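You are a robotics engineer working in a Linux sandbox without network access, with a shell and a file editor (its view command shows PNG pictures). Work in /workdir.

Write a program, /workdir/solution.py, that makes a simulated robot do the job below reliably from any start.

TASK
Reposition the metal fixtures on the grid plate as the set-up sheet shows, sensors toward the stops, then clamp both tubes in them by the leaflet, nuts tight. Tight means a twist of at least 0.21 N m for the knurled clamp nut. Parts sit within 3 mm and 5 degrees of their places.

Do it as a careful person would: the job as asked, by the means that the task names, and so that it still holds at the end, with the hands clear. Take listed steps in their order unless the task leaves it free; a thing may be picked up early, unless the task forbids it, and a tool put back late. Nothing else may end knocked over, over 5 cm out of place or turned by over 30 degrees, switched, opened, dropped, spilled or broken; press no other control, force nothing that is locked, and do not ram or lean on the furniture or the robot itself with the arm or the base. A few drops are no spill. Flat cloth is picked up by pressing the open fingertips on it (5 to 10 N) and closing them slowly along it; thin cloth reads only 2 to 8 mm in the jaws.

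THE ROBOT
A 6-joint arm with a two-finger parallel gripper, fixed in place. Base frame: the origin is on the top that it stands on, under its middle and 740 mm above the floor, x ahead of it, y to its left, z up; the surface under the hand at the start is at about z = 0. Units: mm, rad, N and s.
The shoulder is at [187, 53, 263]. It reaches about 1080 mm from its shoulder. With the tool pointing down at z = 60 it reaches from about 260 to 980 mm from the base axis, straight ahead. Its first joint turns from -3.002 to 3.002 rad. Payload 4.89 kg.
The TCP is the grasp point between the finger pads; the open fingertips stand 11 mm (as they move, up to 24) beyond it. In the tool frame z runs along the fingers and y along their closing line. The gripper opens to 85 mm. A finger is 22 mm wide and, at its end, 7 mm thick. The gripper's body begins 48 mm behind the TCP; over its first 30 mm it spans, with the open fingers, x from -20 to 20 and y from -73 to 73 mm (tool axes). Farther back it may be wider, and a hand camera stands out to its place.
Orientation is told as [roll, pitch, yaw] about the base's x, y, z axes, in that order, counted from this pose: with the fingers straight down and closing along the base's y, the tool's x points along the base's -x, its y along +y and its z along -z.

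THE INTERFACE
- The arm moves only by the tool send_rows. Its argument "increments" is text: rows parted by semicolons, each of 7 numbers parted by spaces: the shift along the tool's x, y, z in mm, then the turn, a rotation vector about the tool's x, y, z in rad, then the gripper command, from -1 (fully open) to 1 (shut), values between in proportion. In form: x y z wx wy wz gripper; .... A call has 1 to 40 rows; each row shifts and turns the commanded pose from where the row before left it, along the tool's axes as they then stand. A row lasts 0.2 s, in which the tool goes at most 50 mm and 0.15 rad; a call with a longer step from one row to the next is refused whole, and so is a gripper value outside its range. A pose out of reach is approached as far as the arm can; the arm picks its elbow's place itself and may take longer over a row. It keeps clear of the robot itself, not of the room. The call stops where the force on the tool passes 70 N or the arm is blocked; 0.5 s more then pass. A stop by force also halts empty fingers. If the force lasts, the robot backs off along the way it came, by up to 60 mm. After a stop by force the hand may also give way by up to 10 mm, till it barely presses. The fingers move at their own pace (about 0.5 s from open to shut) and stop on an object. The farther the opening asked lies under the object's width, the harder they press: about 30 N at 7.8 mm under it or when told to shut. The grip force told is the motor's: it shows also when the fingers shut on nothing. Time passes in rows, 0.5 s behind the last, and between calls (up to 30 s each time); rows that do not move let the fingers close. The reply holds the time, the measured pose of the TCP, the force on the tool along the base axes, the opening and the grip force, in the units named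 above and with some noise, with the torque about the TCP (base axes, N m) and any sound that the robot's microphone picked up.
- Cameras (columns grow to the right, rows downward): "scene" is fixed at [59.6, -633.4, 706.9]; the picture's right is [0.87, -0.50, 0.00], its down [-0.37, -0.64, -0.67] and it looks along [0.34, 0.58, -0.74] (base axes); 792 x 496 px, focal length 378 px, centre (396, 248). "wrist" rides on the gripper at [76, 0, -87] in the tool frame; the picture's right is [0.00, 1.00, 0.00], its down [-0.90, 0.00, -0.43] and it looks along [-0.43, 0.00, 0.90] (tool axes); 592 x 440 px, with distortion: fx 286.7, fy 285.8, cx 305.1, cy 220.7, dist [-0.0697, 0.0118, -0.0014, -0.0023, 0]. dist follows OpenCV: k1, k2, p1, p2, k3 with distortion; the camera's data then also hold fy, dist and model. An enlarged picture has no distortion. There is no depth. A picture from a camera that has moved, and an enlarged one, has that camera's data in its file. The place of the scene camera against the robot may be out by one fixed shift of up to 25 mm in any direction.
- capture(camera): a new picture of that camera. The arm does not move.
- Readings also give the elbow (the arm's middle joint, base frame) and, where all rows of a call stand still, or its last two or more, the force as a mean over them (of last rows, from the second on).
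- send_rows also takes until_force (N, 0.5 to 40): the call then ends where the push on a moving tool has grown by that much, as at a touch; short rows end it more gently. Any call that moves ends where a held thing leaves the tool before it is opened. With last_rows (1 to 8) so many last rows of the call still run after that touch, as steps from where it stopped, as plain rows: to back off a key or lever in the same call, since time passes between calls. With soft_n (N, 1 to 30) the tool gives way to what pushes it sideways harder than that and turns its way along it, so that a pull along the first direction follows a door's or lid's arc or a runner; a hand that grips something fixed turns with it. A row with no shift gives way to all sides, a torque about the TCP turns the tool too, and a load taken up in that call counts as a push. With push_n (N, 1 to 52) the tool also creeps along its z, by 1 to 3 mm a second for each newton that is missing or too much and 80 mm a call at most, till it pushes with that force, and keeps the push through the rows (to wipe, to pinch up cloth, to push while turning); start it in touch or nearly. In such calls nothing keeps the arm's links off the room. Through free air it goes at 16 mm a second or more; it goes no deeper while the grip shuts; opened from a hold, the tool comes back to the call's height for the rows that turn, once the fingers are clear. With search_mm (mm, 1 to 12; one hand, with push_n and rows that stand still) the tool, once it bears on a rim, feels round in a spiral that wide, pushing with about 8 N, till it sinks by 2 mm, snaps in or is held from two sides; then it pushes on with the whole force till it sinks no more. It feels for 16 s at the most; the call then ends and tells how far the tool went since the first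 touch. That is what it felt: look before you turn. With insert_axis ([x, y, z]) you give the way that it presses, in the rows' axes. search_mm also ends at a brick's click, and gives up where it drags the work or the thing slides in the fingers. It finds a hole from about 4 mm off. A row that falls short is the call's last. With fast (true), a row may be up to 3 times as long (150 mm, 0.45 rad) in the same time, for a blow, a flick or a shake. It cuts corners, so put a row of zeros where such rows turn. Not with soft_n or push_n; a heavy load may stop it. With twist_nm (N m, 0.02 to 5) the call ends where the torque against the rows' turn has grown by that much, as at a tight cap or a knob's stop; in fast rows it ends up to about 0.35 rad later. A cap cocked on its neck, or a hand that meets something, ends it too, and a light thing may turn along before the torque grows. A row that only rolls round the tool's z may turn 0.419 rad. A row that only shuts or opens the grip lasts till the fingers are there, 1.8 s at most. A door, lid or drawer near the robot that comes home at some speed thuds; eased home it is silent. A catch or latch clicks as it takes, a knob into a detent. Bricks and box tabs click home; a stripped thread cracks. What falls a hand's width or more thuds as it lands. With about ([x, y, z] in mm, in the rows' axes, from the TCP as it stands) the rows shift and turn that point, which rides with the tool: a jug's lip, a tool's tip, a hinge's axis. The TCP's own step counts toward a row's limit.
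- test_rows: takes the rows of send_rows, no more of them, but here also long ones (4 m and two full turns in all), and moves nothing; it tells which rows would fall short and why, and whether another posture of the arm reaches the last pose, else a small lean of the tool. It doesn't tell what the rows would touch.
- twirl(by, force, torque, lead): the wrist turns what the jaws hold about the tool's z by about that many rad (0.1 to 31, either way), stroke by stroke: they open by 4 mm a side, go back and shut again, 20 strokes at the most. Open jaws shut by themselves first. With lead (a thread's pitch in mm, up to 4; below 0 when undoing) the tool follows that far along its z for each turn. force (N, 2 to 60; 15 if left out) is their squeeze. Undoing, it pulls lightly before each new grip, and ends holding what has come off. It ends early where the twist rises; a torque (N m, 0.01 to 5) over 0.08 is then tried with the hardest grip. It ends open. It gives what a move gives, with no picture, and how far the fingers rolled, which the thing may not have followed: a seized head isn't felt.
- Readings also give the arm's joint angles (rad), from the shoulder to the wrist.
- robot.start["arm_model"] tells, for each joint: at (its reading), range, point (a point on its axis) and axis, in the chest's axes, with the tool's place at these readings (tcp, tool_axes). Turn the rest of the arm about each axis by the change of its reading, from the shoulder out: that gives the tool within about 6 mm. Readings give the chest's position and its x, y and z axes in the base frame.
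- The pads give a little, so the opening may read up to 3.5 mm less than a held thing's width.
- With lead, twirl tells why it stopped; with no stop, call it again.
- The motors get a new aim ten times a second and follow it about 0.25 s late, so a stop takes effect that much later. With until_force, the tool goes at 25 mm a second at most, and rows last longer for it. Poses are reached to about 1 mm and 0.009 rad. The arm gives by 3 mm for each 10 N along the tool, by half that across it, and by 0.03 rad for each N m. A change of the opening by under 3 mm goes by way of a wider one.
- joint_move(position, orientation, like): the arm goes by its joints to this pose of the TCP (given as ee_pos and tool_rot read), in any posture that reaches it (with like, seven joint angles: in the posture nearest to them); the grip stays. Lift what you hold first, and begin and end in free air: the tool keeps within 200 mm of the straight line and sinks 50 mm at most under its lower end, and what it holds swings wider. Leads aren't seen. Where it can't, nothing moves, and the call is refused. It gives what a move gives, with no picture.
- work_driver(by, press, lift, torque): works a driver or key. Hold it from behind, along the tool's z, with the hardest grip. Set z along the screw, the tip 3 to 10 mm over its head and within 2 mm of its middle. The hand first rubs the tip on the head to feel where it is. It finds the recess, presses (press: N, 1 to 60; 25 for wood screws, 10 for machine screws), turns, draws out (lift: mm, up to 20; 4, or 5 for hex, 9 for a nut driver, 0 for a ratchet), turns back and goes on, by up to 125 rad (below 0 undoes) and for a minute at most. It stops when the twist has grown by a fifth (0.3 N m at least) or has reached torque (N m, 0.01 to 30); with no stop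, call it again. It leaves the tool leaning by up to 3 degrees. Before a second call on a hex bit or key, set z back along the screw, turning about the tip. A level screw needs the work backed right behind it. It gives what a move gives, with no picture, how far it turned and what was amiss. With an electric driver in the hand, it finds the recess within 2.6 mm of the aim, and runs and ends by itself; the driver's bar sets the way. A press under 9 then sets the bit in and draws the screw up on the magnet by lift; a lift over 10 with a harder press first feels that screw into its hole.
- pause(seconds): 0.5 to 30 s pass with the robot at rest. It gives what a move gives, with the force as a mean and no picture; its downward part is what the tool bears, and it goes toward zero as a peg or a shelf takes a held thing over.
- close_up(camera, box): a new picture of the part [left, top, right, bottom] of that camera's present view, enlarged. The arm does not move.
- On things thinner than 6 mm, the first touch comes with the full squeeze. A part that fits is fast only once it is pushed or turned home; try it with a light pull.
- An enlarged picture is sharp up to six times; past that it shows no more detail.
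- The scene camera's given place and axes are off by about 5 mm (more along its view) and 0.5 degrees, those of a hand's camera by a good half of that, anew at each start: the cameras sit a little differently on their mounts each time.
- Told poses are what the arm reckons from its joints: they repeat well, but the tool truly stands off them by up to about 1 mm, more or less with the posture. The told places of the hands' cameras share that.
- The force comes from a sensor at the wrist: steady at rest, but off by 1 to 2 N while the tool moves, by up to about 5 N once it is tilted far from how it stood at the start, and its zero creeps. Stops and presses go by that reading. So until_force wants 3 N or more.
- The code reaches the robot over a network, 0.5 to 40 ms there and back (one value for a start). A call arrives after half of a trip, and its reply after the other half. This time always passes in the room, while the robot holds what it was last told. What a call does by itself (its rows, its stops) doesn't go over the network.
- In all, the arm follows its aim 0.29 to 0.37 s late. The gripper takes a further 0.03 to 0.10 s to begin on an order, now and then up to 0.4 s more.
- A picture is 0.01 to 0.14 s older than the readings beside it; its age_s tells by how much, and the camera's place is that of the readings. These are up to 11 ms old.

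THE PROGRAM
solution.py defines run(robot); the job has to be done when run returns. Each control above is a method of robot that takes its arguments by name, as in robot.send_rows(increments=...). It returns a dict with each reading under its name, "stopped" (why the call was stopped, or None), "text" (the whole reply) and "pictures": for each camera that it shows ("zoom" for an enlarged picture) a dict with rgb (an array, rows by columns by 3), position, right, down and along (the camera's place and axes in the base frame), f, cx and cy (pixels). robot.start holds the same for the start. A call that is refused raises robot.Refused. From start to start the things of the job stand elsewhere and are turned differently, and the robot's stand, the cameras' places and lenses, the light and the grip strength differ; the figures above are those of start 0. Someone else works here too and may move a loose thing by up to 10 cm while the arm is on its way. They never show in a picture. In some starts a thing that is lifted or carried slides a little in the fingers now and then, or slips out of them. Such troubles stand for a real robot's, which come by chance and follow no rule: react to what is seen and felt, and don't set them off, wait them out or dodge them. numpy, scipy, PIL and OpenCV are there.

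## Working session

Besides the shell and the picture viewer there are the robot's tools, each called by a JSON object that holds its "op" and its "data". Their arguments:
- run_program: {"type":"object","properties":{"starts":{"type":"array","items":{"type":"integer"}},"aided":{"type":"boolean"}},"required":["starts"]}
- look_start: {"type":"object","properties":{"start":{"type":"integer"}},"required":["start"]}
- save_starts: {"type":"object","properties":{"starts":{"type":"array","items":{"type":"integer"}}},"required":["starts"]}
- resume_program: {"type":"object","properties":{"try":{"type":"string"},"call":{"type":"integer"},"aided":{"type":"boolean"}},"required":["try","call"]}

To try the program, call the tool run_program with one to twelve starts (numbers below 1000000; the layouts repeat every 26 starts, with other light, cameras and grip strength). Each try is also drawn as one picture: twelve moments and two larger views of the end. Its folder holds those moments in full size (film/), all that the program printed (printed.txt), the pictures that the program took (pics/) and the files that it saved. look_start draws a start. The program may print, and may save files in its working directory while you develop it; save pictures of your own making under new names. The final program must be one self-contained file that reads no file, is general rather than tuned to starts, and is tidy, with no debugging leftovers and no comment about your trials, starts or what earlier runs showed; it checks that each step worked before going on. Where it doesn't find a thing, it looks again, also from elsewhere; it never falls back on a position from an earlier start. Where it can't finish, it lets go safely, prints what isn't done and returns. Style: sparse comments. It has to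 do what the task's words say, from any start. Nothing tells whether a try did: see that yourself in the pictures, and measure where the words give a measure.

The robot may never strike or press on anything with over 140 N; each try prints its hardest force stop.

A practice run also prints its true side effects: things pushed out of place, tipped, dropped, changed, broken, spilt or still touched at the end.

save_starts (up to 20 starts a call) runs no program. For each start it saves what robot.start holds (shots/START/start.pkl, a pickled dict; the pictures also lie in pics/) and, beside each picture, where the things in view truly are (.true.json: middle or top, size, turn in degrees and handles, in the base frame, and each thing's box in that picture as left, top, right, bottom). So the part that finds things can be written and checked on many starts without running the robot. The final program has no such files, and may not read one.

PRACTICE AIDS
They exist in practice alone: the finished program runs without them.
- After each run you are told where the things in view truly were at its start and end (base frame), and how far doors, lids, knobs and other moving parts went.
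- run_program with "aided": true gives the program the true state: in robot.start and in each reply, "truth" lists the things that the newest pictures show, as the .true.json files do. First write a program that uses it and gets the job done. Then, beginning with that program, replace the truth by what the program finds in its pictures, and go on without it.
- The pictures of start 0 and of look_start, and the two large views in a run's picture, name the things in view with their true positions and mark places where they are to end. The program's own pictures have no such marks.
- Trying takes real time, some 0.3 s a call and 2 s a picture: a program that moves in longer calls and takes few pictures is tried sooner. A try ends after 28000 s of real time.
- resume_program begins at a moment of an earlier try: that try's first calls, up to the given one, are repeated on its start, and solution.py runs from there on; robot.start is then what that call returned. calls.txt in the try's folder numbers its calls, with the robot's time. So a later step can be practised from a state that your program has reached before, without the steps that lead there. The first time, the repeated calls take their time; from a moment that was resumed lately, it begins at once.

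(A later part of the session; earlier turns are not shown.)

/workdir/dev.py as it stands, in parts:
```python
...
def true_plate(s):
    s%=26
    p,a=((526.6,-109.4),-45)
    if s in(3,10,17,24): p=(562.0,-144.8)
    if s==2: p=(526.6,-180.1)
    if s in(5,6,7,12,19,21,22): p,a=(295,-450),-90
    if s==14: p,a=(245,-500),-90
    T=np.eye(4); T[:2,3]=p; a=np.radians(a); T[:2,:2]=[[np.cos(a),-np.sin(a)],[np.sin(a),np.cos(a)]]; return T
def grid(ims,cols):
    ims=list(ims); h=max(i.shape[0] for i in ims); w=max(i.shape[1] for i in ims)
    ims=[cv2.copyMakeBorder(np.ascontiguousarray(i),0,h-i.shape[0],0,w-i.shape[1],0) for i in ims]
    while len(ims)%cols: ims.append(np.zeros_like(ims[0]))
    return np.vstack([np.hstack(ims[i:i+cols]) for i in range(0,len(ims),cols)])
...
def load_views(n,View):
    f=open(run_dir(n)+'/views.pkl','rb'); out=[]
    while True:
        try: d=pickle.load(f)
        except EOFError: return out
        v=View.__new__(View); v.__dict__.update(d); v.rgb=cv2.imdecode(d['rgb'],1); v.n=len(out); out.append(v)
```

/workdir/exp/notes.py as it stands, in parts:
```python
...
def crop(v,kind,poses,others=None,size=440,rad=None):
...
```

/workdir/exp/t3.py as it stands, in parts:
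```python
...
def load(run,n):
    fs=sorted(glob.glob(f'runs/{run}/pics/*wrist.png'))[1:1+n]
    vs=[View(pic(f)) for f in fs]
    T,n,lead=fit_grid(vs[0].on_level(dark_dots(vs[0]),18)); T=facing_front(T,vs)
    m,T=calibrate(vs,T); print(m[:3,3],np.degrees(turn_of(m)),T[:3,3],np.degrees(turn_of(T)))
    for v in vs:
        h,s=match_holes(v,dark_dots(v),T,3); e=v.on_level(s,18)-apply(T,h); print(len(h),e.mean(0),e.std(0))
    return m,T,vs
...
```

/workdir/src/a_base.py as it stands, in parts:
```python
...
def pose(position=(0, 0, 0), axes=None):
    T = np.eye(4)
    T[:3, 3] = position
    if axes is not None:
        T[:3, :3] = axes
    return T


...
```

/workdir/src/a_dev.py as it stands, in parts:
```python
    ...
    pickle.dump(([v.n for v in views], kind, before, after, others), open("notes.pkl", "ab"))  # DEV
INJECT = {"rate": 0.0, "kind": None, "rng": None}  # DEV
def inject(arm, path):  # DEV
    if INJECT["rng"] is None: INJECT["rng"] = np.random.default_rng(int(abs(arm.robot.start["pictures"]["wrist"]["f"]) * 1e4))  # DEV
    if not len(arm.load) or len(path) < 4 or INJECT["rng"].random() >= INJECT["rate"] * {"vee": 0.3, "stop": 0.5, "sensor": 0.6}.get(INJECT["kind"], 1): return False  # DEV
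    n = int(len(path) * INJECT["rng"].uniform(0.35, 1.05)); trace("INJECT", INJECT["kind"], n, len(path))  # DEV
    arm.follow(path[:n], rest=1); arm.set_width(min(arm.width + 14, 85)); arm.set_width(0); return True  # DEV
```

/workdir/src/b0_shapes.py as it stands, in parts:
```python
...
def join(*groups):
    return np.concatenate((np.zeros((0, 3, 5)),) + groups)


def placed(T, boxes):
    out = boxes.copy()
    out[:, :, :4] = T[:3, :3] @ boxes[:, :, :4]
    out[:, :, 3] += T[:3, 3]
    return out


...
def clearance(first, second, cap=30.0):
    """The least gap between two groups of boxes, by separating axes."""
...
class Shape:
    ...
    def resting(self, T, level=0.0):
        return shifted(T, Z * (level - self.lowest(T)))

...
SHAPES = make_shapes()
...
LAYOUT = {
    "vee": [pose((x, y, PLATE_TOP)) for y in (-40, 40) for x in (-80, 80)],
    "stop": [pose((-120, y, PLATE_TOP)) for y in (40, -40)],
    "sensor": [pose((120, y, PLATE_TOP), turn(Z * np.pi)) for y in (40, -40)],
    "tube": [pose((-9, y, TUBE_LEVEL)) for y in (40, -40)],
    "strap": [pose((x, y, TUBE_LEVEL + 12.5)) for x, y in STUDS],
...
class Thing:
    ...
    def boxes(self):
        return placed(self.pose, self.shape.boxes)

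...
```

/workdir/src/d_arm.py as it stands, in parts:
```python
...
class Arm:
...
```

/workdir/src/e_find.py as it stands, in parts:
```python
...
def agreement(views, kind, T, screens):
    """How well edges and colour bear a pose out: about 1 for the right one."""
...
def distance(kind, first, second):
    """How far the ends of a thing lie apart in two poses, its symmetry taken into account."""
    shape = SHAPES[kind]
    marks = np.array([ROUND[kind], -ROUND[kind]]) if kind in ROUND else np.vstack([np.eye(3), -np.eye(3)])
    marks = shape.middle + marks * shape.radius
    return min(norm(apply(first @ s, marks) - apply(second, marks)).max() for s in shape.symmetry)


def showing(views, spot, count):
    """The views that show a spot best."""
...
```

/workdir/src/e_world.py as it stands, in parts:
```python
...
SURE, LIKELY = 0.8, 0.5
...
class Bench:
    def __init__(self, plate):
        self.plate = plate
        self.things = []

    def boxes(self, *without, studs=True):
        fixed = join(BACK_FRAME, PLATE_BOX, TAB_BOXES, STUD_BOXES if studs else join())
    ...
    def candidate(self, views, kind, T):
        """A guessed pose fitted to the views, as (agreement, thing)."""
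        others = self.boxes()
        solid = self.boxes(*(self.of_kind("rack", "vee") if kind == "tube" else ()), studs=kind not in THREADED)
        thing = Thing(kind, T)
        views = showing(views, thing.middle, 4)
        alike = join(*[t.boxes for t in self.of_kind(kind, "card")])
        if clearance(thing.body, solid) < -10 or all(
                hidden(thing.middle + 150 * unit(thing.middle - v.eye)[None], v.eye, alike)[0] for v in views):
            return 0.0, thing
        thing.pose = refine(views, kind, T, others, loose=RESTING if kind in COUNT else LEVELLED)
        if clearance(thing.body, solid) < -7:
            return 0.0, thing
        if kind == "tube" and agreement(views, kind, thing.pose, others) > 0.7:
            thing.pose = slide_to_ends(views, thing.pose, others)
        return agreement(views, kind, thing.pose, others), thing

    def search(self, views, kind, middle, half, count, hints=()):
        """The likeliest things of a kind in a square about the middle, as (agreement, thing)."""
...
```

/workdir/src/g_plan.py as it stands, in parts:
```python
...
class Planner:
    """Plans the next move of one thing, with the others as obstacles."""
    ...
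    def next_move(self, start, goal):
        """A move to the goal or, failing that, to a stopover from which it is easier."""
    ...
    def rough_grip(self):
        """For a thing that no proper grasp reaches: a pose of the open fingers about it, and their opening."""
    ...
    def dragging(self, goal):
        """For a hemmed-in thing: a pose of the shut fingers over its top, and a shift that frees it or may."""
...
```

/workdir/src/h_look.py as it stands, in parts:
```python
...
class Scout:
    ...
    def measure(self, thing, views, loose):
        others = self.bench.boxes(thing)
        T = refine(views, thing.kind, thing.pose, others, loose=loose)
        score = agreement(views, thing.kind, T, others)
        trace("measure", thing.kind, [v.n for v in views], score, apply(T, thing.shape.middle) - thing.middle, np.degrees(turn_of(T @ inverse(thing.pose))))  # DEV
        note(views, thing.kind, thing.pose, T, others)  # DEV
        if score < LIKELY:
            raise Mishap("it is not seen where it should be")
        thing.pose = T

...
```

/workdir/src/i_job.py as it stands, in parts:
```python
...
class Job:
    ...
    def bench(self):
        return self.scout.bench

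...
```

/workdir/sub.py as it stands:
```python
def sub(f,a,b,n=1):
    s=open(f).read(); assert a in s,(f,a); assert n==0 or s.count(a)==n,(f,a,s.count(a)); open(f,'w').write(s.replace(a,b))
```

```bash
cd /workdir && cat tmp/o1.txt tmp/o2.txt
cat > exp/t26.py <<'E'
# planner coverage for small parts dropped inside the assembly
from exp.t20 import *
r=R(); r.start=pickle.load(open('shots/0/start.pkl','rb')); arm=Arm(r); P=true_plate(0)
kind=sys.argv[1]
for y in (0,14,28,40,52,64,76,90):
    row=''
    for x in (0,20,40,60,80,100,120,145):
        B=Bench(P); B.things=[Thing(k,P@T) for k in ('vee','stop','sensor','tube','strap') for T in LAYOUT[k]]
        t=Thing(kind,SHAPES[kind].resting(P@pose((x,-y,0)),18)); t.steady=True
        if clearance(placed(pose(Z),t.boxes),B.boxes())<-0.5: row+=' .'; continue
        B.things.append(t); p=Planner(arm,B,t); goal=P@LAYOUT[kind][0]
        if p.next_move(t.pose,goal): row+=' M'
        elif p.rough_grip(): row+=' R'
        else:
            p.next_move=lambda *a: True
            try: p.dragging(goal); row+=' d'
            except Mishap: row+=' X'
    print(kind,'%3d'%y,row,flush=True)
E
(./py exp/t26.py nut > tmp/o1.txt & ./py exp/t26.py washer > tmp/o2.txt; wait); paste tmp/o1.txt tmp/o2.txt
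```

```text
18_50 rack 1.20 0.00 17s | stop 1.14 1.14 | sens 1.12 1.06 31s | nut 0.95 0.88 | vee 1.13 1.03 0.94 0.90 0.47/223 47s | stra 1.01 0.92 0.16/563 46s | tube 1.27 0.96 0.62/205 42s | wash 1.00 0.86 0.65/428 15s
18_46 rack 1.11 0.00 23s | stop 1.16 1.16 | sens 1.09 0.94 0.02/754 40s | nut 1.04 0.98 | vee 1.06 0.94 0.92 0.83 0.25/78 43s | stra 0.96 0.94 0.23/144 57s | tube 1.20 1.01/6 0.55/53 35s | wash 1.11 0.98 0.65/562
15_25 rack 1.01 0.00 18s | stop 1.20 1.07 | sens 1.14 0.99 0.56/315 14s | nut 1.01 0.99 | vee 1.10 1.03 0.99 0.96 0.31/167 39s | stra 0.97 0.95 0.48/41 56s | tube 1.37 1.06 0.23/56 39s | wash 1.06 1.04 0.73/72 18s
14_17 rack 0.99 0.00 24s | stop 1.30 1.19 | sens 1.23 0.85/4 32s | nut 1.09 1.05 | vee 1.10 1.09 1.03 1.03 0.25/164 44s | stra 1.12 0.92 0.39/27 79s | tube 1.26 1.17 0.44/94 29s | wash 1.03 1.00 0.67/443 15s
15_19 rack 1.19 0.00 15s | stop 1.22 1.14 22s | sens 1.15 1.09 | nut 1.03 1.02 | vee 1.09 1.08 1.07 1.03 0.23/78 40s | stra 1.11 1.08 0.11/559 72s | tube 1.31 1.29 0.13/537 31s | wash 1.06 1.06 0.89/782 13s
15_2 rack 1.01 0.00 26s | stop 1.22 1.09 | sens 1.15 0.99 0.59/415 39s | nut 0.92 0.88 | vee 1.04 0.95 0.92 0.85 0.35/80 50s | stra 0.99 0.85 0.06/518 34s | tube 1.26 0.73/6 0.35/27 42s | wash 0.85/707 0.84 0.82
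15_1 rack 1.02 0.00 16s | stop 1.28 1.24 | sens 1.22 1.19 | nut 1.07 1.06 | vee 1.14 1.10 1.05 1.00 0.28/166 31s | stra 1.07 0.99 0.18/61 37s | tube 1.35 1.18 0.36/43 34s | wash 1.12 0.94 0.65/240 13s
12_4 rack 0.97 0.00 17s | stop 1.27 1.25 | sens 1.12 1.02 | nut 1.04 1.03 | vee 1.13 1.06 1.05 0.97 0.29/164 45s | stra 1.09 0.93 0.47/506 72s | tube 1.28 1.07 0.52/55 36s | wash 1.09 1.07/136 0.63/566 14s
nut   0  d X . X . d . M	washer   0  d X . X X X X M
nut  14  X X . . . . . .	washer  14  X X . . . . . M
nut  28  R X X . . . . .	washer  28  R X X . . . . M
nut  40  M M X . . . . .	washer  40  M X X . . . . M
nut  52  R X X . . . . .	washer  52  R X X . . . . M
nut  64  M M M . . . . .	washer  64  M M M . . . . M
nut  76  M M M . . . . M	washer  76  M M M M . R . M
nut  90  M M M M M M M M	washer  90  M M M M M M M M
```

```bash
cd /workdir && cat > exp/stats.py <<'E'
import glob,re,sys,collections
import numpy as np
low=collections.defaultdict(list); carries=collections.Counter()
for f in sorted(glob.glob('runs/*/log.txt')):
    n=int(f[5:8])
    if n<int(sys.argv[1]) or (len(sys.argv)>2 and n>int(sys.argv[2])): continue
    kind=None; t0=0; last=0; out=[]; k=0
    for l in open(f):
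        m=re.search(r"'t: ([\d.]+)",l)
        if m: last=float(m[1])
        w=l.split()
        if '=====' in l: kind=w[2]
        if ' gripped ' in l: t0=last; carries[kind]+=1; k+=1
        if 'left the tool' in l: out.append(f"DROP {kind}#{k} +{last-t0:.1f}s {re.search(r'row [0-9]+',l)[0]}/{w[2]}")
        if ' in hand ' in l:
            a=re.findall(r'\[([^\]]*)\]',l)
            try:
                d=[float(x) for x in a[-3].split()]
                if abs(d[2])>1.5: out.append(f"slid {kind}#{k} {d[2]:.0f}")
            except Exception: pass
        if ' measure ' in l:
            s=float(re.search(r'\] (-?[\d.]+) ',l)[1]); low[w[2]].append(s)
    if out: print(f[5:-8],'; '.join(out))
print(carries)
for k,v in low.items(): print(k,len(v),[x for x in sorted(v) if x>.2][:8])
E
./py exp/stats.py 9
```

```text
009_start11 slid vee#1 2; slid stop#6 -2; slid sensor#8 -2
009_start6 slid vee#2 2; slid vee#3 4; slid vee#4 3; slid nut#18 2
012_start10 DROP vee#2 +4.1s row 11/19
012_start14 slid sensor#8 -7; slid washer#13 -8; slid washer#14 -7; DROP washer#15 +2.2s row 1/4; slid washer#16 -8; slid washer#20 -7; slid washer#21 -8; slid washer#22 -8; slid washer#24 -7
012_start19 slid vee#3 -5; DROP stop#5 +4.3s row 12/19
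012_start3 DROP vee#1 +3.6s row 8/19; DROP vee#3 +3.6s row 8/19; DROP stop#8 +3.5s row 7/23; DROP sensor#10 +3.5s row 8/14; slid sensor#11 -12; DROP sensor#12 +3.5s row 8/31; slid nut#21 -4
014_start17 DROP strap#11 +67.8s row 2/2
015_start1 slid stop#5 -4
015_start14 slid vee#1 -6; slid stop#5 -13; slid tube#10 -2
015_start19 slid sensor#9 -2; slid sensor#10 -18; slid sensor#12 -17
015_start2 slid stop#5 -6; slid sensor#9 -3
015_start25 slid tube#10 -2
015_start3 slid vee#4 -4; slid sensor#8 -3
018_start32 slid stop#6 -6; slid sensor#7 -5
018_start34 slid vee#2 -5; slid stop#5 -5; slid sensor#8 -3; slid sensor#9 -3
018_start44 slid vee#3 -5; DROP vee#4 +7.1s row 24/27; slid strap#15 -2
018_start47 DROP vee#4 +5.2s row 16/19; slid strap#14 -5
Counter({'vee': 147, 'stop': 76, 'washer': 72, 'sensor': 69, 'tube': 60, 'strap': 60, 'nut': 55})
vee 277 [0.65, 0.81, 0.92, 0.92, 0.94, 0.97, 0.97, 0.98]
stop 194 [0.22, 0.91, 0.92, 0.93, 0.93, 0.93, 0.94, 0.94]
sensor 165 [0.91, 0.94, 0.95, 0.97, 1.0, 1.01, 1.04, 1.06]
tube 127 [0.65, 0.66, 0.86, 0.87, 0.89, 0.89, 0.92, 0.94]
strap 130 [0.92, 0.93, 0.94, 0.94, 0.96, 0.96, 0.96, 0.96]
washer 140 [0.75, 0.77, 0.77, 0.77, 0.78, 0.78, 0.79, 0.79]
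nut 117 [0.87, 0.91, 0.91, 0.91, 0.92, 0.92, 0.92, 0.92]
```

```bash
cd /workdir && cat > tmp/p.py <<'E'
from sub import sub
sub('src/e_world.py','''        self.things = []
''','''        self.things = []
        self.refuted = []
''')
sub('src/e_world.py','''        return agreement(views, kind, thing.pose, others), thing
''','''        refuted = sum(t.kind == kind and distance(kind, t.pose, thing.pose) < 8 for t in self.refuted)
        return agreement(views, kind, thing.pose, others) * 0.75 ** refuted, thing
''')
sub('src/h_look.py','''        if score < LIKELY:
            raise Mishap''','''        if score < LIKELY:
            self.bench.refuted.append(Thing(thing.kind, thing.pose))
            raise Mishap''')
sub('src/a_dev.py','{"vee": 0.3, "stop": 0.5, "sensor": 0.6}','{"vee": 0.6, "washer": 0.3, "nut": 0.3}')
sub('src/a_dev.py','"rate": 0.0','"rate": 0.33')
E
./py tmp/p.py; ./build
```

```text
1850 solution.py
```

{"op": "run_program", "data": {"starts": [6,11,13,21,23,24], "aided": true}}

```text
start 6: the program ran to its end; ended at 923 s after 335 calls; force stops 0; side effects: none; picture: runs/019_start6/film.png
truly, at the start (base frame, mm): vee fixture middle [275.0, -270.0, 30.0], turned 180.0 degrees; vee fixture middle [275.0, -630.0, 30.0], turned 180.0 degrees; vee fixture middle [355.0, -270.0, 30.0], turned 180.0 degrees; vee fixture middle [355.0, -630.0, 30.0], turned 180.0 degrees; end stop middle [395.0, -270.0, 43.0], turned 180.0 degrees; end stop middle [395.0, -630.0, 43.0], turned 180.0 degrees; sensor post middle [99.0, -305.0, 38.0], turned -13.0 degrees; sensor post middle [89.0, -461.0, 38.0], turned -50.0 degrees; cut tube middle [315.0, -77.0, 31.0], turned 0.0 degrees; cut tube middle [321.0, -128.0,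 31.0], turned 0.0 degrees; clamp strap middle [320.0, -766.0, 10.0], turned -13.0 degrees; thick washer middle [364.0, -885.0, 4.0], turned 119.0 degrees; clamp strap middle [-4.0, -592.0, 10.0], turned -15.0 degrees; thick washer middle [67.0, -726.0, 4.0], turned 30.0 degrees; knurled clamp nut middle [156.0, -721.0, 10.0], turned -26.0 degrees; knurled clamp nut middle [220.0, -759.0, 10.0], turned 41.0 degrees
truly, at the end (base frame, mm): vee fixture middle [255.0, -370.0, 30.0], turned -90.0 degrees; vee fixture middle [255.0, -530.0, 30.0], turned -90.0 degrees; vee fixture middle [335.0, -370.0, 30.0], turned 90.0 degrees; vee fixture middle [335.0, -530.0, 30.0], turned 90.0 degrees; end stop middle [335.0, -330.0, 43.0], turned -90.0 degrees; end stop middle [255.0, -330.0, 43.0], turned -90.0 degrees; sensor post middle [255.0, -565.0, 43.0], turned -90.0 degrees; sensor post middle [335.0, -565.0, 43.0], turned -90.0 degrees; cut tube middle [255.0, -441.0, 55.0], turned -90.0 degrees; cut tube middle [335.0, -441.0, 55.0], turned -90.0 degrees; clamp strap middle [296.0, -490.0, 70.0], turned 90.0 degrees; thick washer middle [296.0, -490.0, 84.0], turned -90.0 degrees; clamp strap middle [295.0, -409.0, 70.0], turned 90.0 degrees; knurled clamp nut middle [295.0, -410.0, 98.0], turned -115.0 degrees; knurled clamp nut middle [295.0, -490.0, 98.0], turned -39.0 degrees; leaflet middle [541.0, -690.0, 133.0], turned -95.0 degrees
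sensor: dropped on purpose

start 11: the program ran to its end; ended at 684 s after 294 calls; force stops 0; side effects: none; picture: runs/019_start11/film.png
truly, at the start (base frame, mm): vee fixture middle [385.0, 4.0, 30.0], turned -135.0 degrees; vee fixture middle [640.0, -251.0, 30.0], turned -135.0 degrees; vee fixture middle [442.0, 60.0, 30.0], turned -135.0 degrees; vee fixture middle [696.0, -194.0, 30.0], turned -135.0 degrees; end stop middle [470.0, 88.0, 43.0], turned -135.0 degrees; end stop middle [725.0, -166.0, 43.0], turned -135.0 degrees; sensor post middle [312.0, -192.0, 38.0], turned -78.0 degrees; sensor post middle [773.0, -336.0, 38.0], turned 61.0 degrees; cut tube middle [277.0, 168.0, 31.0], turned 45.0 degrees; cut tube middle [317.0, 136.0, 31.0], turned 45.0 degrees; clamp strap middle [856.0, -444.0, 10.0], turned -3.0 degrees; thick washer middle [807.0, -192.0, 4.0], turned -144.0 degrees; clamp strap middle [579.0, -512.0, 10.0], turned 114.0 degrees; thick washer middle [591.0, -379.0, 4.0], turned 177.0 degrees; knurled clamp nut middle [495.0, -394.0, 10.0], turned 60.0 degrees; knurled clamp nut middle [685.0, -444.0, 10.0], turned -162.0 degrees
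truly, at the end (base frame, mm): vee fixture middle [442.0, -81.0, 30.0], turned -45.0 degrees; vee fixture middle [555.0, -194.0, 30.0], turned -45.0 degrees; vee fixture middle [499.0, -25.0, 30.0], turned 135.0 degrees; vee fixture middle [612.0, -138.0, 30.0], turned 135.0 degrees; end stop middle [470.0, 4.0, 43.0], turned -45.0 degrees; end stop middle [414.0, -53.0, 43.0], turned -45.0 degrees; sensor post middle [580.0, -219.0, 43.0], turned -45.0 degrees; sensor post middle [637.0, -163.0, 43.0], turned -45.0 degrees; cut tube middle [493.0, -132.0, 55.0], turned -45.0 degrees; cut tube middle [549.0, -75.0, 55.0], turned -45.0 degrees; clamp strap middle [555.0, -138.0, 70.0], turned 135.0 degrees; thick washer middle [556.0, -138.0, 84.0], turned -144.0 degrees; clamp strap middle [499.0, -82.0, 70.0], turned 135.0 degrees; thick washer middle [499.0, -81.0, 84.0], turned -138.0 degrees; knurled clamp nut middle [499.0, -81.0, 98.0], turned 3.0 degrees; knurled clamp nut middle [685.0, -444.0, 10.0], turned -162.0 degrees
sensor: dropped on purpose
Stopped: a nut doesn't get tight. Not done: nut 1, nut 2

start 13: the program ran to its end; ended at 947 s after 367 calls; force stops 0; side effects: none; picture: runs/019_start13/film.png
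truly, at the start (base frame, mm): vee fixture middle [385.0, 4.0, 30.0], turned -135.0 degrees; vee fixture middle [640.0, -251.0, 30.0], turned -135.0 degrees; vee fixture middle [442.0, 60.0, 30.0], turned -135.0 degrees; vee fixture middle [696.0, -194.0, 30.0], turned -135.0 degrees; end stop middle [470.0, 88.0, 43.0], turned -135.0 degrees; end stop middle [725.0, -166.0, 43.0], turned -135.0 degrees; sensor post middle [316.0, -195.0, 38.0], turned 173.0 degrees; sensor post middle [455.0, -305.0, 38.0], turned -155.0 degrees; cut tube middle [277.0, 168.0, 31.0], turned 45.0 degrees; cut tube middle [317.0, 136.0, 31.0], turned 45.0 degrees; clamp strap middle [796.0, -258.0, 10.0], turned -42.0 degrees; thick washer middle [714.0, -490.0, 4.0], turned 33.0 degrees; clamp strap middle [824.0, -421.0, 10.0], turned -131.0 degrees; thick washer middle [716.0, -309.0, 4.0], turned -43.0 degrees; knurled clamp nut middle [521.0, -375.0, 10.0], turned 44.0 degrees; knurled clamp nut middle [651.0, -476.0, 10.0], turned -93.0 degrees
truly, at the end (base frame, mm): vee fixture middle [442.0, -81.0, 30.0], turned -45.0 degrees; vee fixture middle [555.0, -195.0, 30.0], turned -45.0 degrees; vee fixture middle [498.0, -25.0, 30.0], turned 135.0 degrees; vee fixture middle [611.0, -138.0, 30.0], turned 135.0 degrees; end stop middle [470.0, 3.0, 43.0], turned -45.0 degrees; end stop middle [414.0, -53.0, 43.0], turned -45.0 degrees; sensor post middle [580.0, -219.0, 43.0], turned -45.0 degrees; sensor post middle [636.0, -163.0, 43.0], turned -45.0 degrees; cut tube middle [492.0, -132.0, 55.0], turned -45.0 degrees; cut tube middle [549.0, -75.0, 55.0], turned -45.0 degrees; clamp strap middle [499.0, -81.0, 70.0], turned -45.0 degrees; thick washer middle [556.0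, -138.0, 84.0], turned 15.0 degrees; clamp strap middle [555.0, -137.0, 70.0], turned -45.0 degrees; knurled clamp nut middle [499.0, -81.0, 98.0], turned -50.0 degrees; knurled clamp nut middle [555.0, -138.0, 98.0], turned -174.0 degrees; leaflet middle [890.0, -79.0, 133.0], turned -43.0 degrees
sensor: dropped on purpose
sensor: it slipped out
washer: it slipped out
washer: the grip missed

start 21: the program ran to its end; ended at 887 s after 318 calls; force stops 0; side effects: none; picture: runs/019_start21/film.png
truly, at the start (base frame, mm): vee fixture middle [275.0, -270.0, 30.0], turned -180.0 degrees; vee fixture middle [275.0, -630.0, 30.0], turned -180.0 degrees; vee fixture middle [355.0, -270.0, 30.0], turned -180.0 degrees; vee fixture middle [355.0, -630.0, 30.0], turned -180.0 degrees; end stop middle [395.0, -270.0, 43.0], turned -180.0 degrees; end stop middle [395.0, -630.0, 43.0], turned -180.0 degrees; sensor post middle [75.0, -592.0, 38.0], turned 28.0 degrees; sensor post middle [112.0, -508.0, 38.0], turned 40.0 degrees; cut tube middle [315.0, -77.0, 31.0], turned 0.0 degrees; cut tube middle [321.0, -128.0, 31.0], turned 0.0 degrees; clamp strap middle [318.0, -868.0, 10.0], turned 0.0 degrees; thick washer middle [157.0, -843.0, 4.0], turned -2.0 degrees; clamp strap middle [389.0, -901.0, 10.0], turned 0.0 degrees; thick washer middle [150.0, -711.0, 4.0], turned -61.0 degrees; knurled clamp nut middle [312.0, -723.0, 10.0], turned -54.0 degrees; knurled clamp nut middle [224.0, -881.0, 10.0], turned 149.0 degrees
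truly, at the end (base frame, mm): vee fixture middle [255.0, -370.0, 30.0], turned -90.0 degrees; vee fixture middle [255.0, -530.0, 30.0], turned -90.0 degrees; vee fixture middle [335.0, -370.0, 30.0], turned 90.0 degrees; vee fixture middle [335.0, -530.0, 30.0], turned 90.0 degrees; end stop middle [335.0, -330.0, 43.0], turned -90.0 degrees; end stop middle [255.0, -330.0, 43.0], turned -90.0 degrees; sensor post middle [255.0, -565.0, 43.0], turned -90.0 degrees; sensor post middle [335.0, -565.0, 43.0], turned -90.0 degrees; cut tube middle [255.0, -440.0, 55.0], turned -90.0 degrees; cut tube middle [335.0, -442.0, 55.0], turned -90.0 degrees; clamp strap middle [295.0, -409.0, 70.0], turned 90.0 degrees; thick washer middle [295.0, -490.0, 84.0], turned 13.0 degrees; clamp strap middle [295.0, -490.0, 70.0], turned 90.0 degrees; knurled clamp nut middle [295.0, -410.0, 98.0], turned -138.0 degrees; knurled clamp nut middle [295.0, -490.0, 98.0], turned 55.0 degrees; leaflet middle [575.0, -655.0, 133.0], turned -89.0 degrees
sensor: dropped on purpose

start 23: the program ran to its end; ended at 923 s after 339 calls; force stops 0; side effects: none; picture: runs/019_start23/film.png
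truly, at the start (base frame, mm): vee fixture middle [385.0, 4.0, 30.0], turned -135.0 degrees; vee fixture middle [640.0, -251.0, 30.0], turned -135.0 degrees; vee fixture middle [442.0, 60.0, 30.0], turned -135.0 degrees; vee fixture middle [696.0, -194.0, 30.0], turned -135.0 degrees; end stop middle [470.0, 88.0, 43.0], turned -135.0 degrees; end stop middle [725.0, -166.0, 43.0], turned -135.0 degrees; sensor post middle [469.0, -267.0, 38.0], turned -177.0 degrees; sensor post middle [706.0, -540.0, 38.0], turned -110.0 degrees; cut tube middle [277.0, 168.0, 31.0], turned 45.0 degrees; cut tube middle [317.0, 136.0, 31.0], turned 45.0 degrees; clamp strap middle [759.0, -272.0, 10.0], turned -42.0 degrees; thick washer middle [469.0, -368.0, 4.0], turned -41.0 degrees; clamp strap middle [866.0, -309.0, 10.0], turned 18.0 degrees; thick washer middle [402.0, -317.0, 4.0], turned 95.0 degrees; knurled clamp nut middle [485.0, -510.0, 10.0], turned 164.0 degrees; knurled clamp nut middle [648.0, -428.0, 10.0], turned -103.0 degrees
truly, at the end (base frame, mm): vee fixture middle [442.0, -81.0, 30.0], turned -45.0 degrees; vee fixture middle [555.0, -194.0, 30.0], turned -45.0 degrees; vee fixture middle [498.0, -25.0, 30.0], turned 135.0 degrees; vee fixture middle [612.0, -138.0, 30.0], turned 135.0 degrees; end stop middle [470.0, 3.0, 43.0], turned -45.0 degrees; end stop middle [413.0, -53.0, 43.0], turned -45.0 degrees; sensor post middle [636.0, -163.0, 43.0], turned -45.0 degrees; sensor post middle [580.0, -219.0, 43.0], turned -45.0 degrees; cut tube middle [493.0, -132.0, 55.0], turned -45.0 degrees; cut tube middle [549.0, -75.0, 55.0], turned -45.0 degrees; clamp strap middle [499.0, -81.0, 70.0], turned -45.0 degrees; thick washer middle [555.0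, -137.0, 84.0], turned -12.0 degrees; clamp strap middle [555.0, -138.0, 70.0], turned 135.0 degrees; thick washer middle [499.0, -81.0, 84.0], turned 126.0 degrees; knurled clamp nut middle [555.0, -138.0, 98.0], turned 80.0 degrees; knurled clamp nut middle [499.0, -81.0, 98.0], turned -154.0 degrees
sensor: dropped on purpose
nut: it is not seen where it should be
nut: the grip missed

start 24: the program ran to its end; ended at 425 s after 194 calls; force stops 0; side effects: none; picture: runs/019_start24/film.png
truly, at the start (base frame, mm): vee fixture middle [421.0, -32.0, 30.0], turned -135.0 degrees; vee fixture middle [675.0, -286.0, 30.0], turned -135.0 degrees; vee fixture middle [477.0, 25.0, 30.0], turned -135.0 degrees; vee fixture middle [732.0, -230.0, 30.0], turned -135.0 degrees; end stop middle [506.0, 53.0, 43.0], turned -135.0 degrees; end stop middle [760.0, -202.0, 43.0], turned -135.0 degrees; sensor post middle [425.0, -299.0, 38.0], turned -40.0 degrees; sensor post middle [547.0, -480.0, 38.0], turned 170.0 degrees; cut tube middle [227.0, 206.0, 15.0], turned 103.0 degrees; cut tube middle [353.0, 101.0, 31.0], turned 45.0 degrees; clamp strap middle [877.0, -480.0, 10.0], turned 96.0 degrees; thick washer middle [941.0, -390.0, 4.0], turned -92.0 degrees; clamp strap middle [868.0, -358.0, 10.0], turned -63.0 degrees; thick washer middle [509.0, -431.0, 4.0], turned -135.0 degrees; knurled clamp nut middle [769.0, -361.0, 10.0], turned 75.0 degrees; knurled clamp nut middle [654.0, -521.0, 10.0], turned -118.0 degrees
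truly, at the end (base frame, mm): vee fixture middle [477.0, -117.0, 30.0], turned -45.0 degrees; vee fixture middle [590.0, -230.0, 30.0], turned -45.0 degrees; vee fixture middle [534.0, -60.0, 30.0], turned 135.0 degrees; vee fixture middle [647.0, -173.0, 30.0], turned 135.0 degrees; end stop middle [505.0, -32.0, 43.0], turned -45.0 degrees; end stop middle [449.0, -88.0, 43.0], turned -45.0 degrees; sensor post middle [672.0, -198.0, 43.0], turned -45.0 degrees; sensor post middle [628.0, -488.0, 19.0], turned 174.0 degrees; cut tube middle [227.0, 206.0, 15.0], turned 103.0 degrees; cut tube middle [353.0, 101.0, 31.0], turned 45.0 degrees; clamp strap middle [877.0, -480.0, 10.0], turned 96.0 degrees; thick washer middle [941.0, -390.0, 4.0], turned -92.0 degrees; clamp strap middle [868.0, -358.0, 10.0], turned -63.0 degrees; thick washer middle [509.0, -431.0, 4.0], turned -135.0 degrees; knurled clamp nut middle [769.0, -361.0, 10.0], turned 75.0 degrees; knurled clamp nut middle [688.0, -540.0, 10.0], turned -167.0 degrees
sensor: the grip missed
Stopped: a sensor is not found. Not done: sensor 2, tube 1, tube 2, strap 1, strap 2, washer 1, washer 2, nut 1, nut 2
```

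```bash
cd /workdir && grep -n "twirl\|short\|searched" runs/019_start11/log.txt | tail -16 | cut -c1-330; echo; n=$(grep -n MISHAP runs/019_start24/log.txt | head -1 | cut -d: -f1); tail -n +$((n-6)) runs/019_start24/log.txt | grep -v "rows [0-9]* {} .* 8[45]\.[0-9] None" | sed "s/\['t: .*//" | cut -c1-150 | grep -v "VIEW [45]"; ./py exp/stats.py 19 | head -5
```

```text
162:  151 short [-0.04  0.66 -0.66] [ 0.5 -0.8 -2.5]
187:  168 short [ 0.53  0.15 -1.17] [ 0.8  0.1 -1.5]
212:  186 short [-0.34  1.08 12.  ] [1.  0.1 0.1]
214:  189 searched [ 0.76  0.18 -0.9 ] [ 0.4 -0.3  0.7]
267:  231 short [-0.46 -0.15 -0.53] [1.1 2.2 1. ]
301:  258 short [ 0.31 -0.19 -0.1 ] [ 0.6  0.  -2.3]
328:  279 short [0.98 0.53 0.77] [ 0.3  0.8 -3.6]
353:  299 short [ 0.66 -0.16 -1.02] [ 0.9 -0.4 -3.2]
385:  328 short [-0.04  0.36 -0.48] [ 1.  -0.3 -3.4]
410:  351 short [ 0.55  0.07 -0.36] [-0.1 -0.2  0.5]
435:  369 short [ 0.54  0.03 -0.59] [-0.2 -0.5  0.9]
460:  387 short [-0.17 -0.09 16.49] [ 0.5 -0.2 -1.5]
462:  402 searched [-1.37 -0.09  4.79] [ 9.9 12.5 11.3]
466:  437 twirl [498.4 -81.2 114.8] None ['t: 574.6', 'mean force: [0.67, -0.67, -0.71]', 'wrist_torque: [0.04, 0.09, 0.0]', 'finger_force: 0.1', 'fingers rolled: 18.326', 'strokes: 7']
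468:  473 twirl [498.7 -81.1 111.5] None ['t: 641.6', 'mean force: [0.32, -0.27, -0.22]', 'wrist_torque: [0.0, 0.1, 0.01]', 'finger_force: 0.0', 'fingers rolled: 15.708', 'strokes: 6']
470:  506 twirl [498.7 -80.8 109.8] the twist at the wrist rose to the torque asked for ['t: 679.7', 'mean force: [0.22, -0.22, -0.51]', 'wrist_torque: [0.05, 0.03, 0.0]', 'finger_force: 0.1', 'fingers rolled: 4.049', 'strokes: 4']

  202 VIEW 34
  202 measure sensor [34] 1.2 [-1.17  0.38 -0.07] [0.04 0.1  0.42]
  203 rows 2 {} [ 544.6 -479.1  133.8] [0.5  0.23 0.05] [ 0.5 -0.1 -0.5] 46.5 None 
  204 rows 2 {} [ 543.2 -479.2  110.5] [ 0.29 -0.21 -0.2 ] [ 0.2  0.  -0.8] 46.5 None 
  205 rows 11 {'until_force': 8} [ 543.5 -478.5   69.1] [0.59 0.49 0.45] [ 0.  -0.6 -0.2] 46.5 None 
  206 rows 2 {} [ 543.5 -478.4   69. ] [0.59 0.59 0.35] [-0.3  0.   0. ] 0.0 None 
  206 MISHAP the grip missed
  206 rows 2 {} [ 543.5 -478.4   68.9] [0.59 0.59 0.25] [-0.4 -0.2 -0.2] 8.1 None 
  207 rows 3 {} [ 543.6 -478.9  153.9] [0.69 0.09 0.25] [ 0.1 -0.1 -0.7] 8.1 None 
  210 VIEW 35
  212 VIEW 36
  215 VIEW 37
  312 found sensor 0.46 [ 285.78 -199.32   34.39] [ 0.98 -0.01  0.19]
  329 VIEW 38
  331 VIEW 39
  455 found sensor 0.49 [ 284.51 -200.24   33.83] [0.99 0.   0.12]
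  615 found sensor 0.49 [ 284.51 -200.24   33.83] [0.99 0.   0.12]
  628 VIEW 60
019_start13 DROP sensor#9 +3.5s row 8/20; slid sensor#10 -4; DROP washer#16 +3.4s row 6/14
019_start23 slid strap#12 -2
019_start6 slid tube#10 -2
Counter({'vee': 24, 'sensor': 17, 'stop': 12, 'washer': 12, 'tube': 10, 'strap': 10, 'nut': 9})
vee 48 [1.02, 1.04, 1.05, 1.05, 1.11, 1.12, 1.12, 1.13]
```

```bash
cd /workdir && sed -n '448,470p' runs/019_start11/log.txt | cut -c1-420; cat > exp/t27.py <<'E'
from exp.notes import *
vs=load_views('19_24',View); P=true_plate(24)
print([ (t['name'],t['centre']) for t in vs[36].truth if 'sensor' in t['name'] or 'nut' in t['name']])
T=pose((628,-488,15))@pose(-SHAPES['washer'].middle)
cv2.imwrite('tmp/a.png',grid([crop(v,'washer',[T],rad=70,size=400) for v in showing(vs[35:],np.array([628,-488,15.]),4)],4))
E
./py exp/t27.py
```

```text
  376 rows 2 {} [ 494.8 -393.7   92.3] [-0.09  0.08 -0.42] [ 0.7  0.5 -0.3] 49.9 None ['t: 472.5', 'mean force: [1.01, 0.24, -0.41]', 'wrist_torque: [-0.04, 0.12, -0.01]', 'finger_force: 0.0']
  377 rows 2 {} [ 495.  -392.9   55.1] [ 0.65  0.09 -0.39] [ 0.9 -0.2 -0.4] 49.9 None ['t: 473.5', 'wrist_torque: [0.06, 0.13, 0.0]', 'finger_force: 0.1']
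  378 rows 7 {'until_force': 8} [ 495.  -393.3   28.4] [ 0.65 -0.31  0.42] [ 0.8  0.5 -0.8] 49.9 None ['t: 475.6', 'wrist_torque: [-0.06, 0.12, 0.01]', 'finger_force: 0.0']
  379 rows 2 {} [ 495.1 -393.3   28.4] [ 0.75 -0.31  0.42] [ 0.5  0.1 -0.3] 32.0 None ['t: 477.1', 'mean force: [0.39, 0.35, -0.36]', 'wrist_torque: [0.0, 0.06, 0.0]', 'finger_force: 30.9']
  379 gripped 32.0 [ 0.64 -0.49  0.42] [-0.12 -0.12  0.01]
  381 rows 4 {'until_force': 30} [ 495.2 -393.2   48.1] [ 0.85 -0.21  0.12] [ 1.  -0.3 -1.8] 32.0 None ['t: 478.6', 'wrist_torque: [0.06, 0.16, -0.01]', 'finger_force: 31.2']
  384 rows 15 {} [500.  -81.  157.7] [0.7  0.41 0.18] [ 0.8  0.3 -1.2] 32.0 None ['t: 482.4', 'mean force: [0.71, 0.67, -1.38]', 'wrist_torque: [-0.02, 0.09, -0.01]', 'finger_force: 30.5']
  384 VIEW 64
  385 holes 18 0.07
  385 in hand 64 [1.16 1.05 1.04 0.39 0.24 0.28 0.28 0.28] [-0.35 -0.21  0.11] [ 0.02  0.02 -0.  ] plate [-0.62  0.2   0.3 ]
  386 rows 1 {} [499.4 -80.5 142.7] [ 0.06  0.47 -0.01] [ 1.1 -0.6 -0.4] 32.0 None ['t: 483.5', 'wrist_torque: [0.11, 0.16, 0.0]', 'finger_force: 31.2']
  387 rows 9 {'until_force': 6} [499.1 -81.  133.2] [-0.25 -0.07 17.18] [ 0.5 -0.2 -1.5] 32.0 stopped in row 5: the force on the tool changed by as much as was asked; the commanded pose now lies on the row's line, as far along as the tool got ['t: 485.1', 'wrist_torque: [0.0, 0.16, -0.01]', 'finger_force: 30.7']
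  387 short [-0.17 -0.09 16.49] [ 0.5 -0.2 -1.5]
  402 rows 2 {'push_n': 12, 'search_mm': 4, 'insert_axis': [-0.0026245443268388654, -7.295362962873451e-07, 0.9999965558773414]} [497.9 -81.  121.5] [ -1.45  -0.07 -11.7 ] [ 9.9 12.5 11.3] 30.8 None ['t: 503.8', 'mean force: [1.23, 0.06, 6.31]', 'wrist_torque: [0.23, 0.05, 0.04]', 'finger_force: 31.0', 'the tool went since the first touch: [-0.5, 0.0, -2.4]']
  402 searched [-1.37 -0.09  4.79] [ 9.9 12.5 11.3]
  402 rows 1 {} [498.  -81.  121.5] [ 0.1  0.  -1.5] [11.  11.9  8.8] 30.8 None ['t: 504.7', 'wrist_torque: [0.29, 0.0, -0.01]', 'finger_force: 31.4']
  403 rows 2 {} [498.  -80.9 121.4] [ 0.1  0.1 -1.6] [ 0.7 -0.4 -0.3] 41.6 None ['t: 506.4', 'mean force: [0.86, -0.34, -0.21]', 'wrist_torque: [0.07, 0.1, -0.01]', 'finger_force: 0.0']
  404 rows 1 {} [494.7 -84.3 118.2] [-3.61 -3.69 -5.5 ] [-0.1 -0.5 -0.2] 41.6 None ['t: 507.2', 'wrist_torque: [0.1, -0.01, 0.0]', 'finger_force: 0.1']
  437 twirl [498.4 -81.2 114.8] None ['t: 574.6', 'mean force: [0.67, -0.67, -0.71]', 'wrist_torque: [0.04, 0.09, 0.0]', 'finger_force: 0.1', 'fingers rolled: 18.326', 'strokes: 7']
  438 rows 1 {} [498.4 -81.2 114.8] [ 0.09 -0.59  0.  ] [ 0.8 -0.2 -0.5] 42.3 None ['t: 576.1', 'wrist_torque: [0.04, 0.12, 0.0]', 'finger_force: 0.1']
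  473 twirl [498.7 -81.1 111.5] None ['t: 641.6', 'mean force: [0.32, -0.27, -0.22]', 'wrist_torque: [0.0, 0.1, 0.01]', 'finger_force: 0.0', 'fingers rolled: 15.708', 'strokes: 6']
  474 rows 1 {} [498.7 -81.1 111.5] [ 0.39 -0.49  0.  ] [ 0.4 -0.2 -0.3] 42.3 None ['t: 642.4', 'wrist_torque: [0.04, 0.06, 0.0]', 'finger_force: 0.1']
  506 twirl [498.7 -80.8 109.8] the twist at the wrist rose to the torque asked for ['t: 679.7', 'mean force: [0.22, -0.22, -0.51]', 'wrist_torque: [0.05, 0.03, 0.0]', 'finger_force: 0.1', 'fingers rolled: 4.049', 'strokes: 4']
[('sensor post', [672.0, -198.0, 43.0]), ('sensor post', [628.0, -488.0, 19.0]), ('knurled clamp nut', [769.0, -361.0, 10.0]), ('knurled clamp nut', [688.0, -540.0, 10.0])]
```

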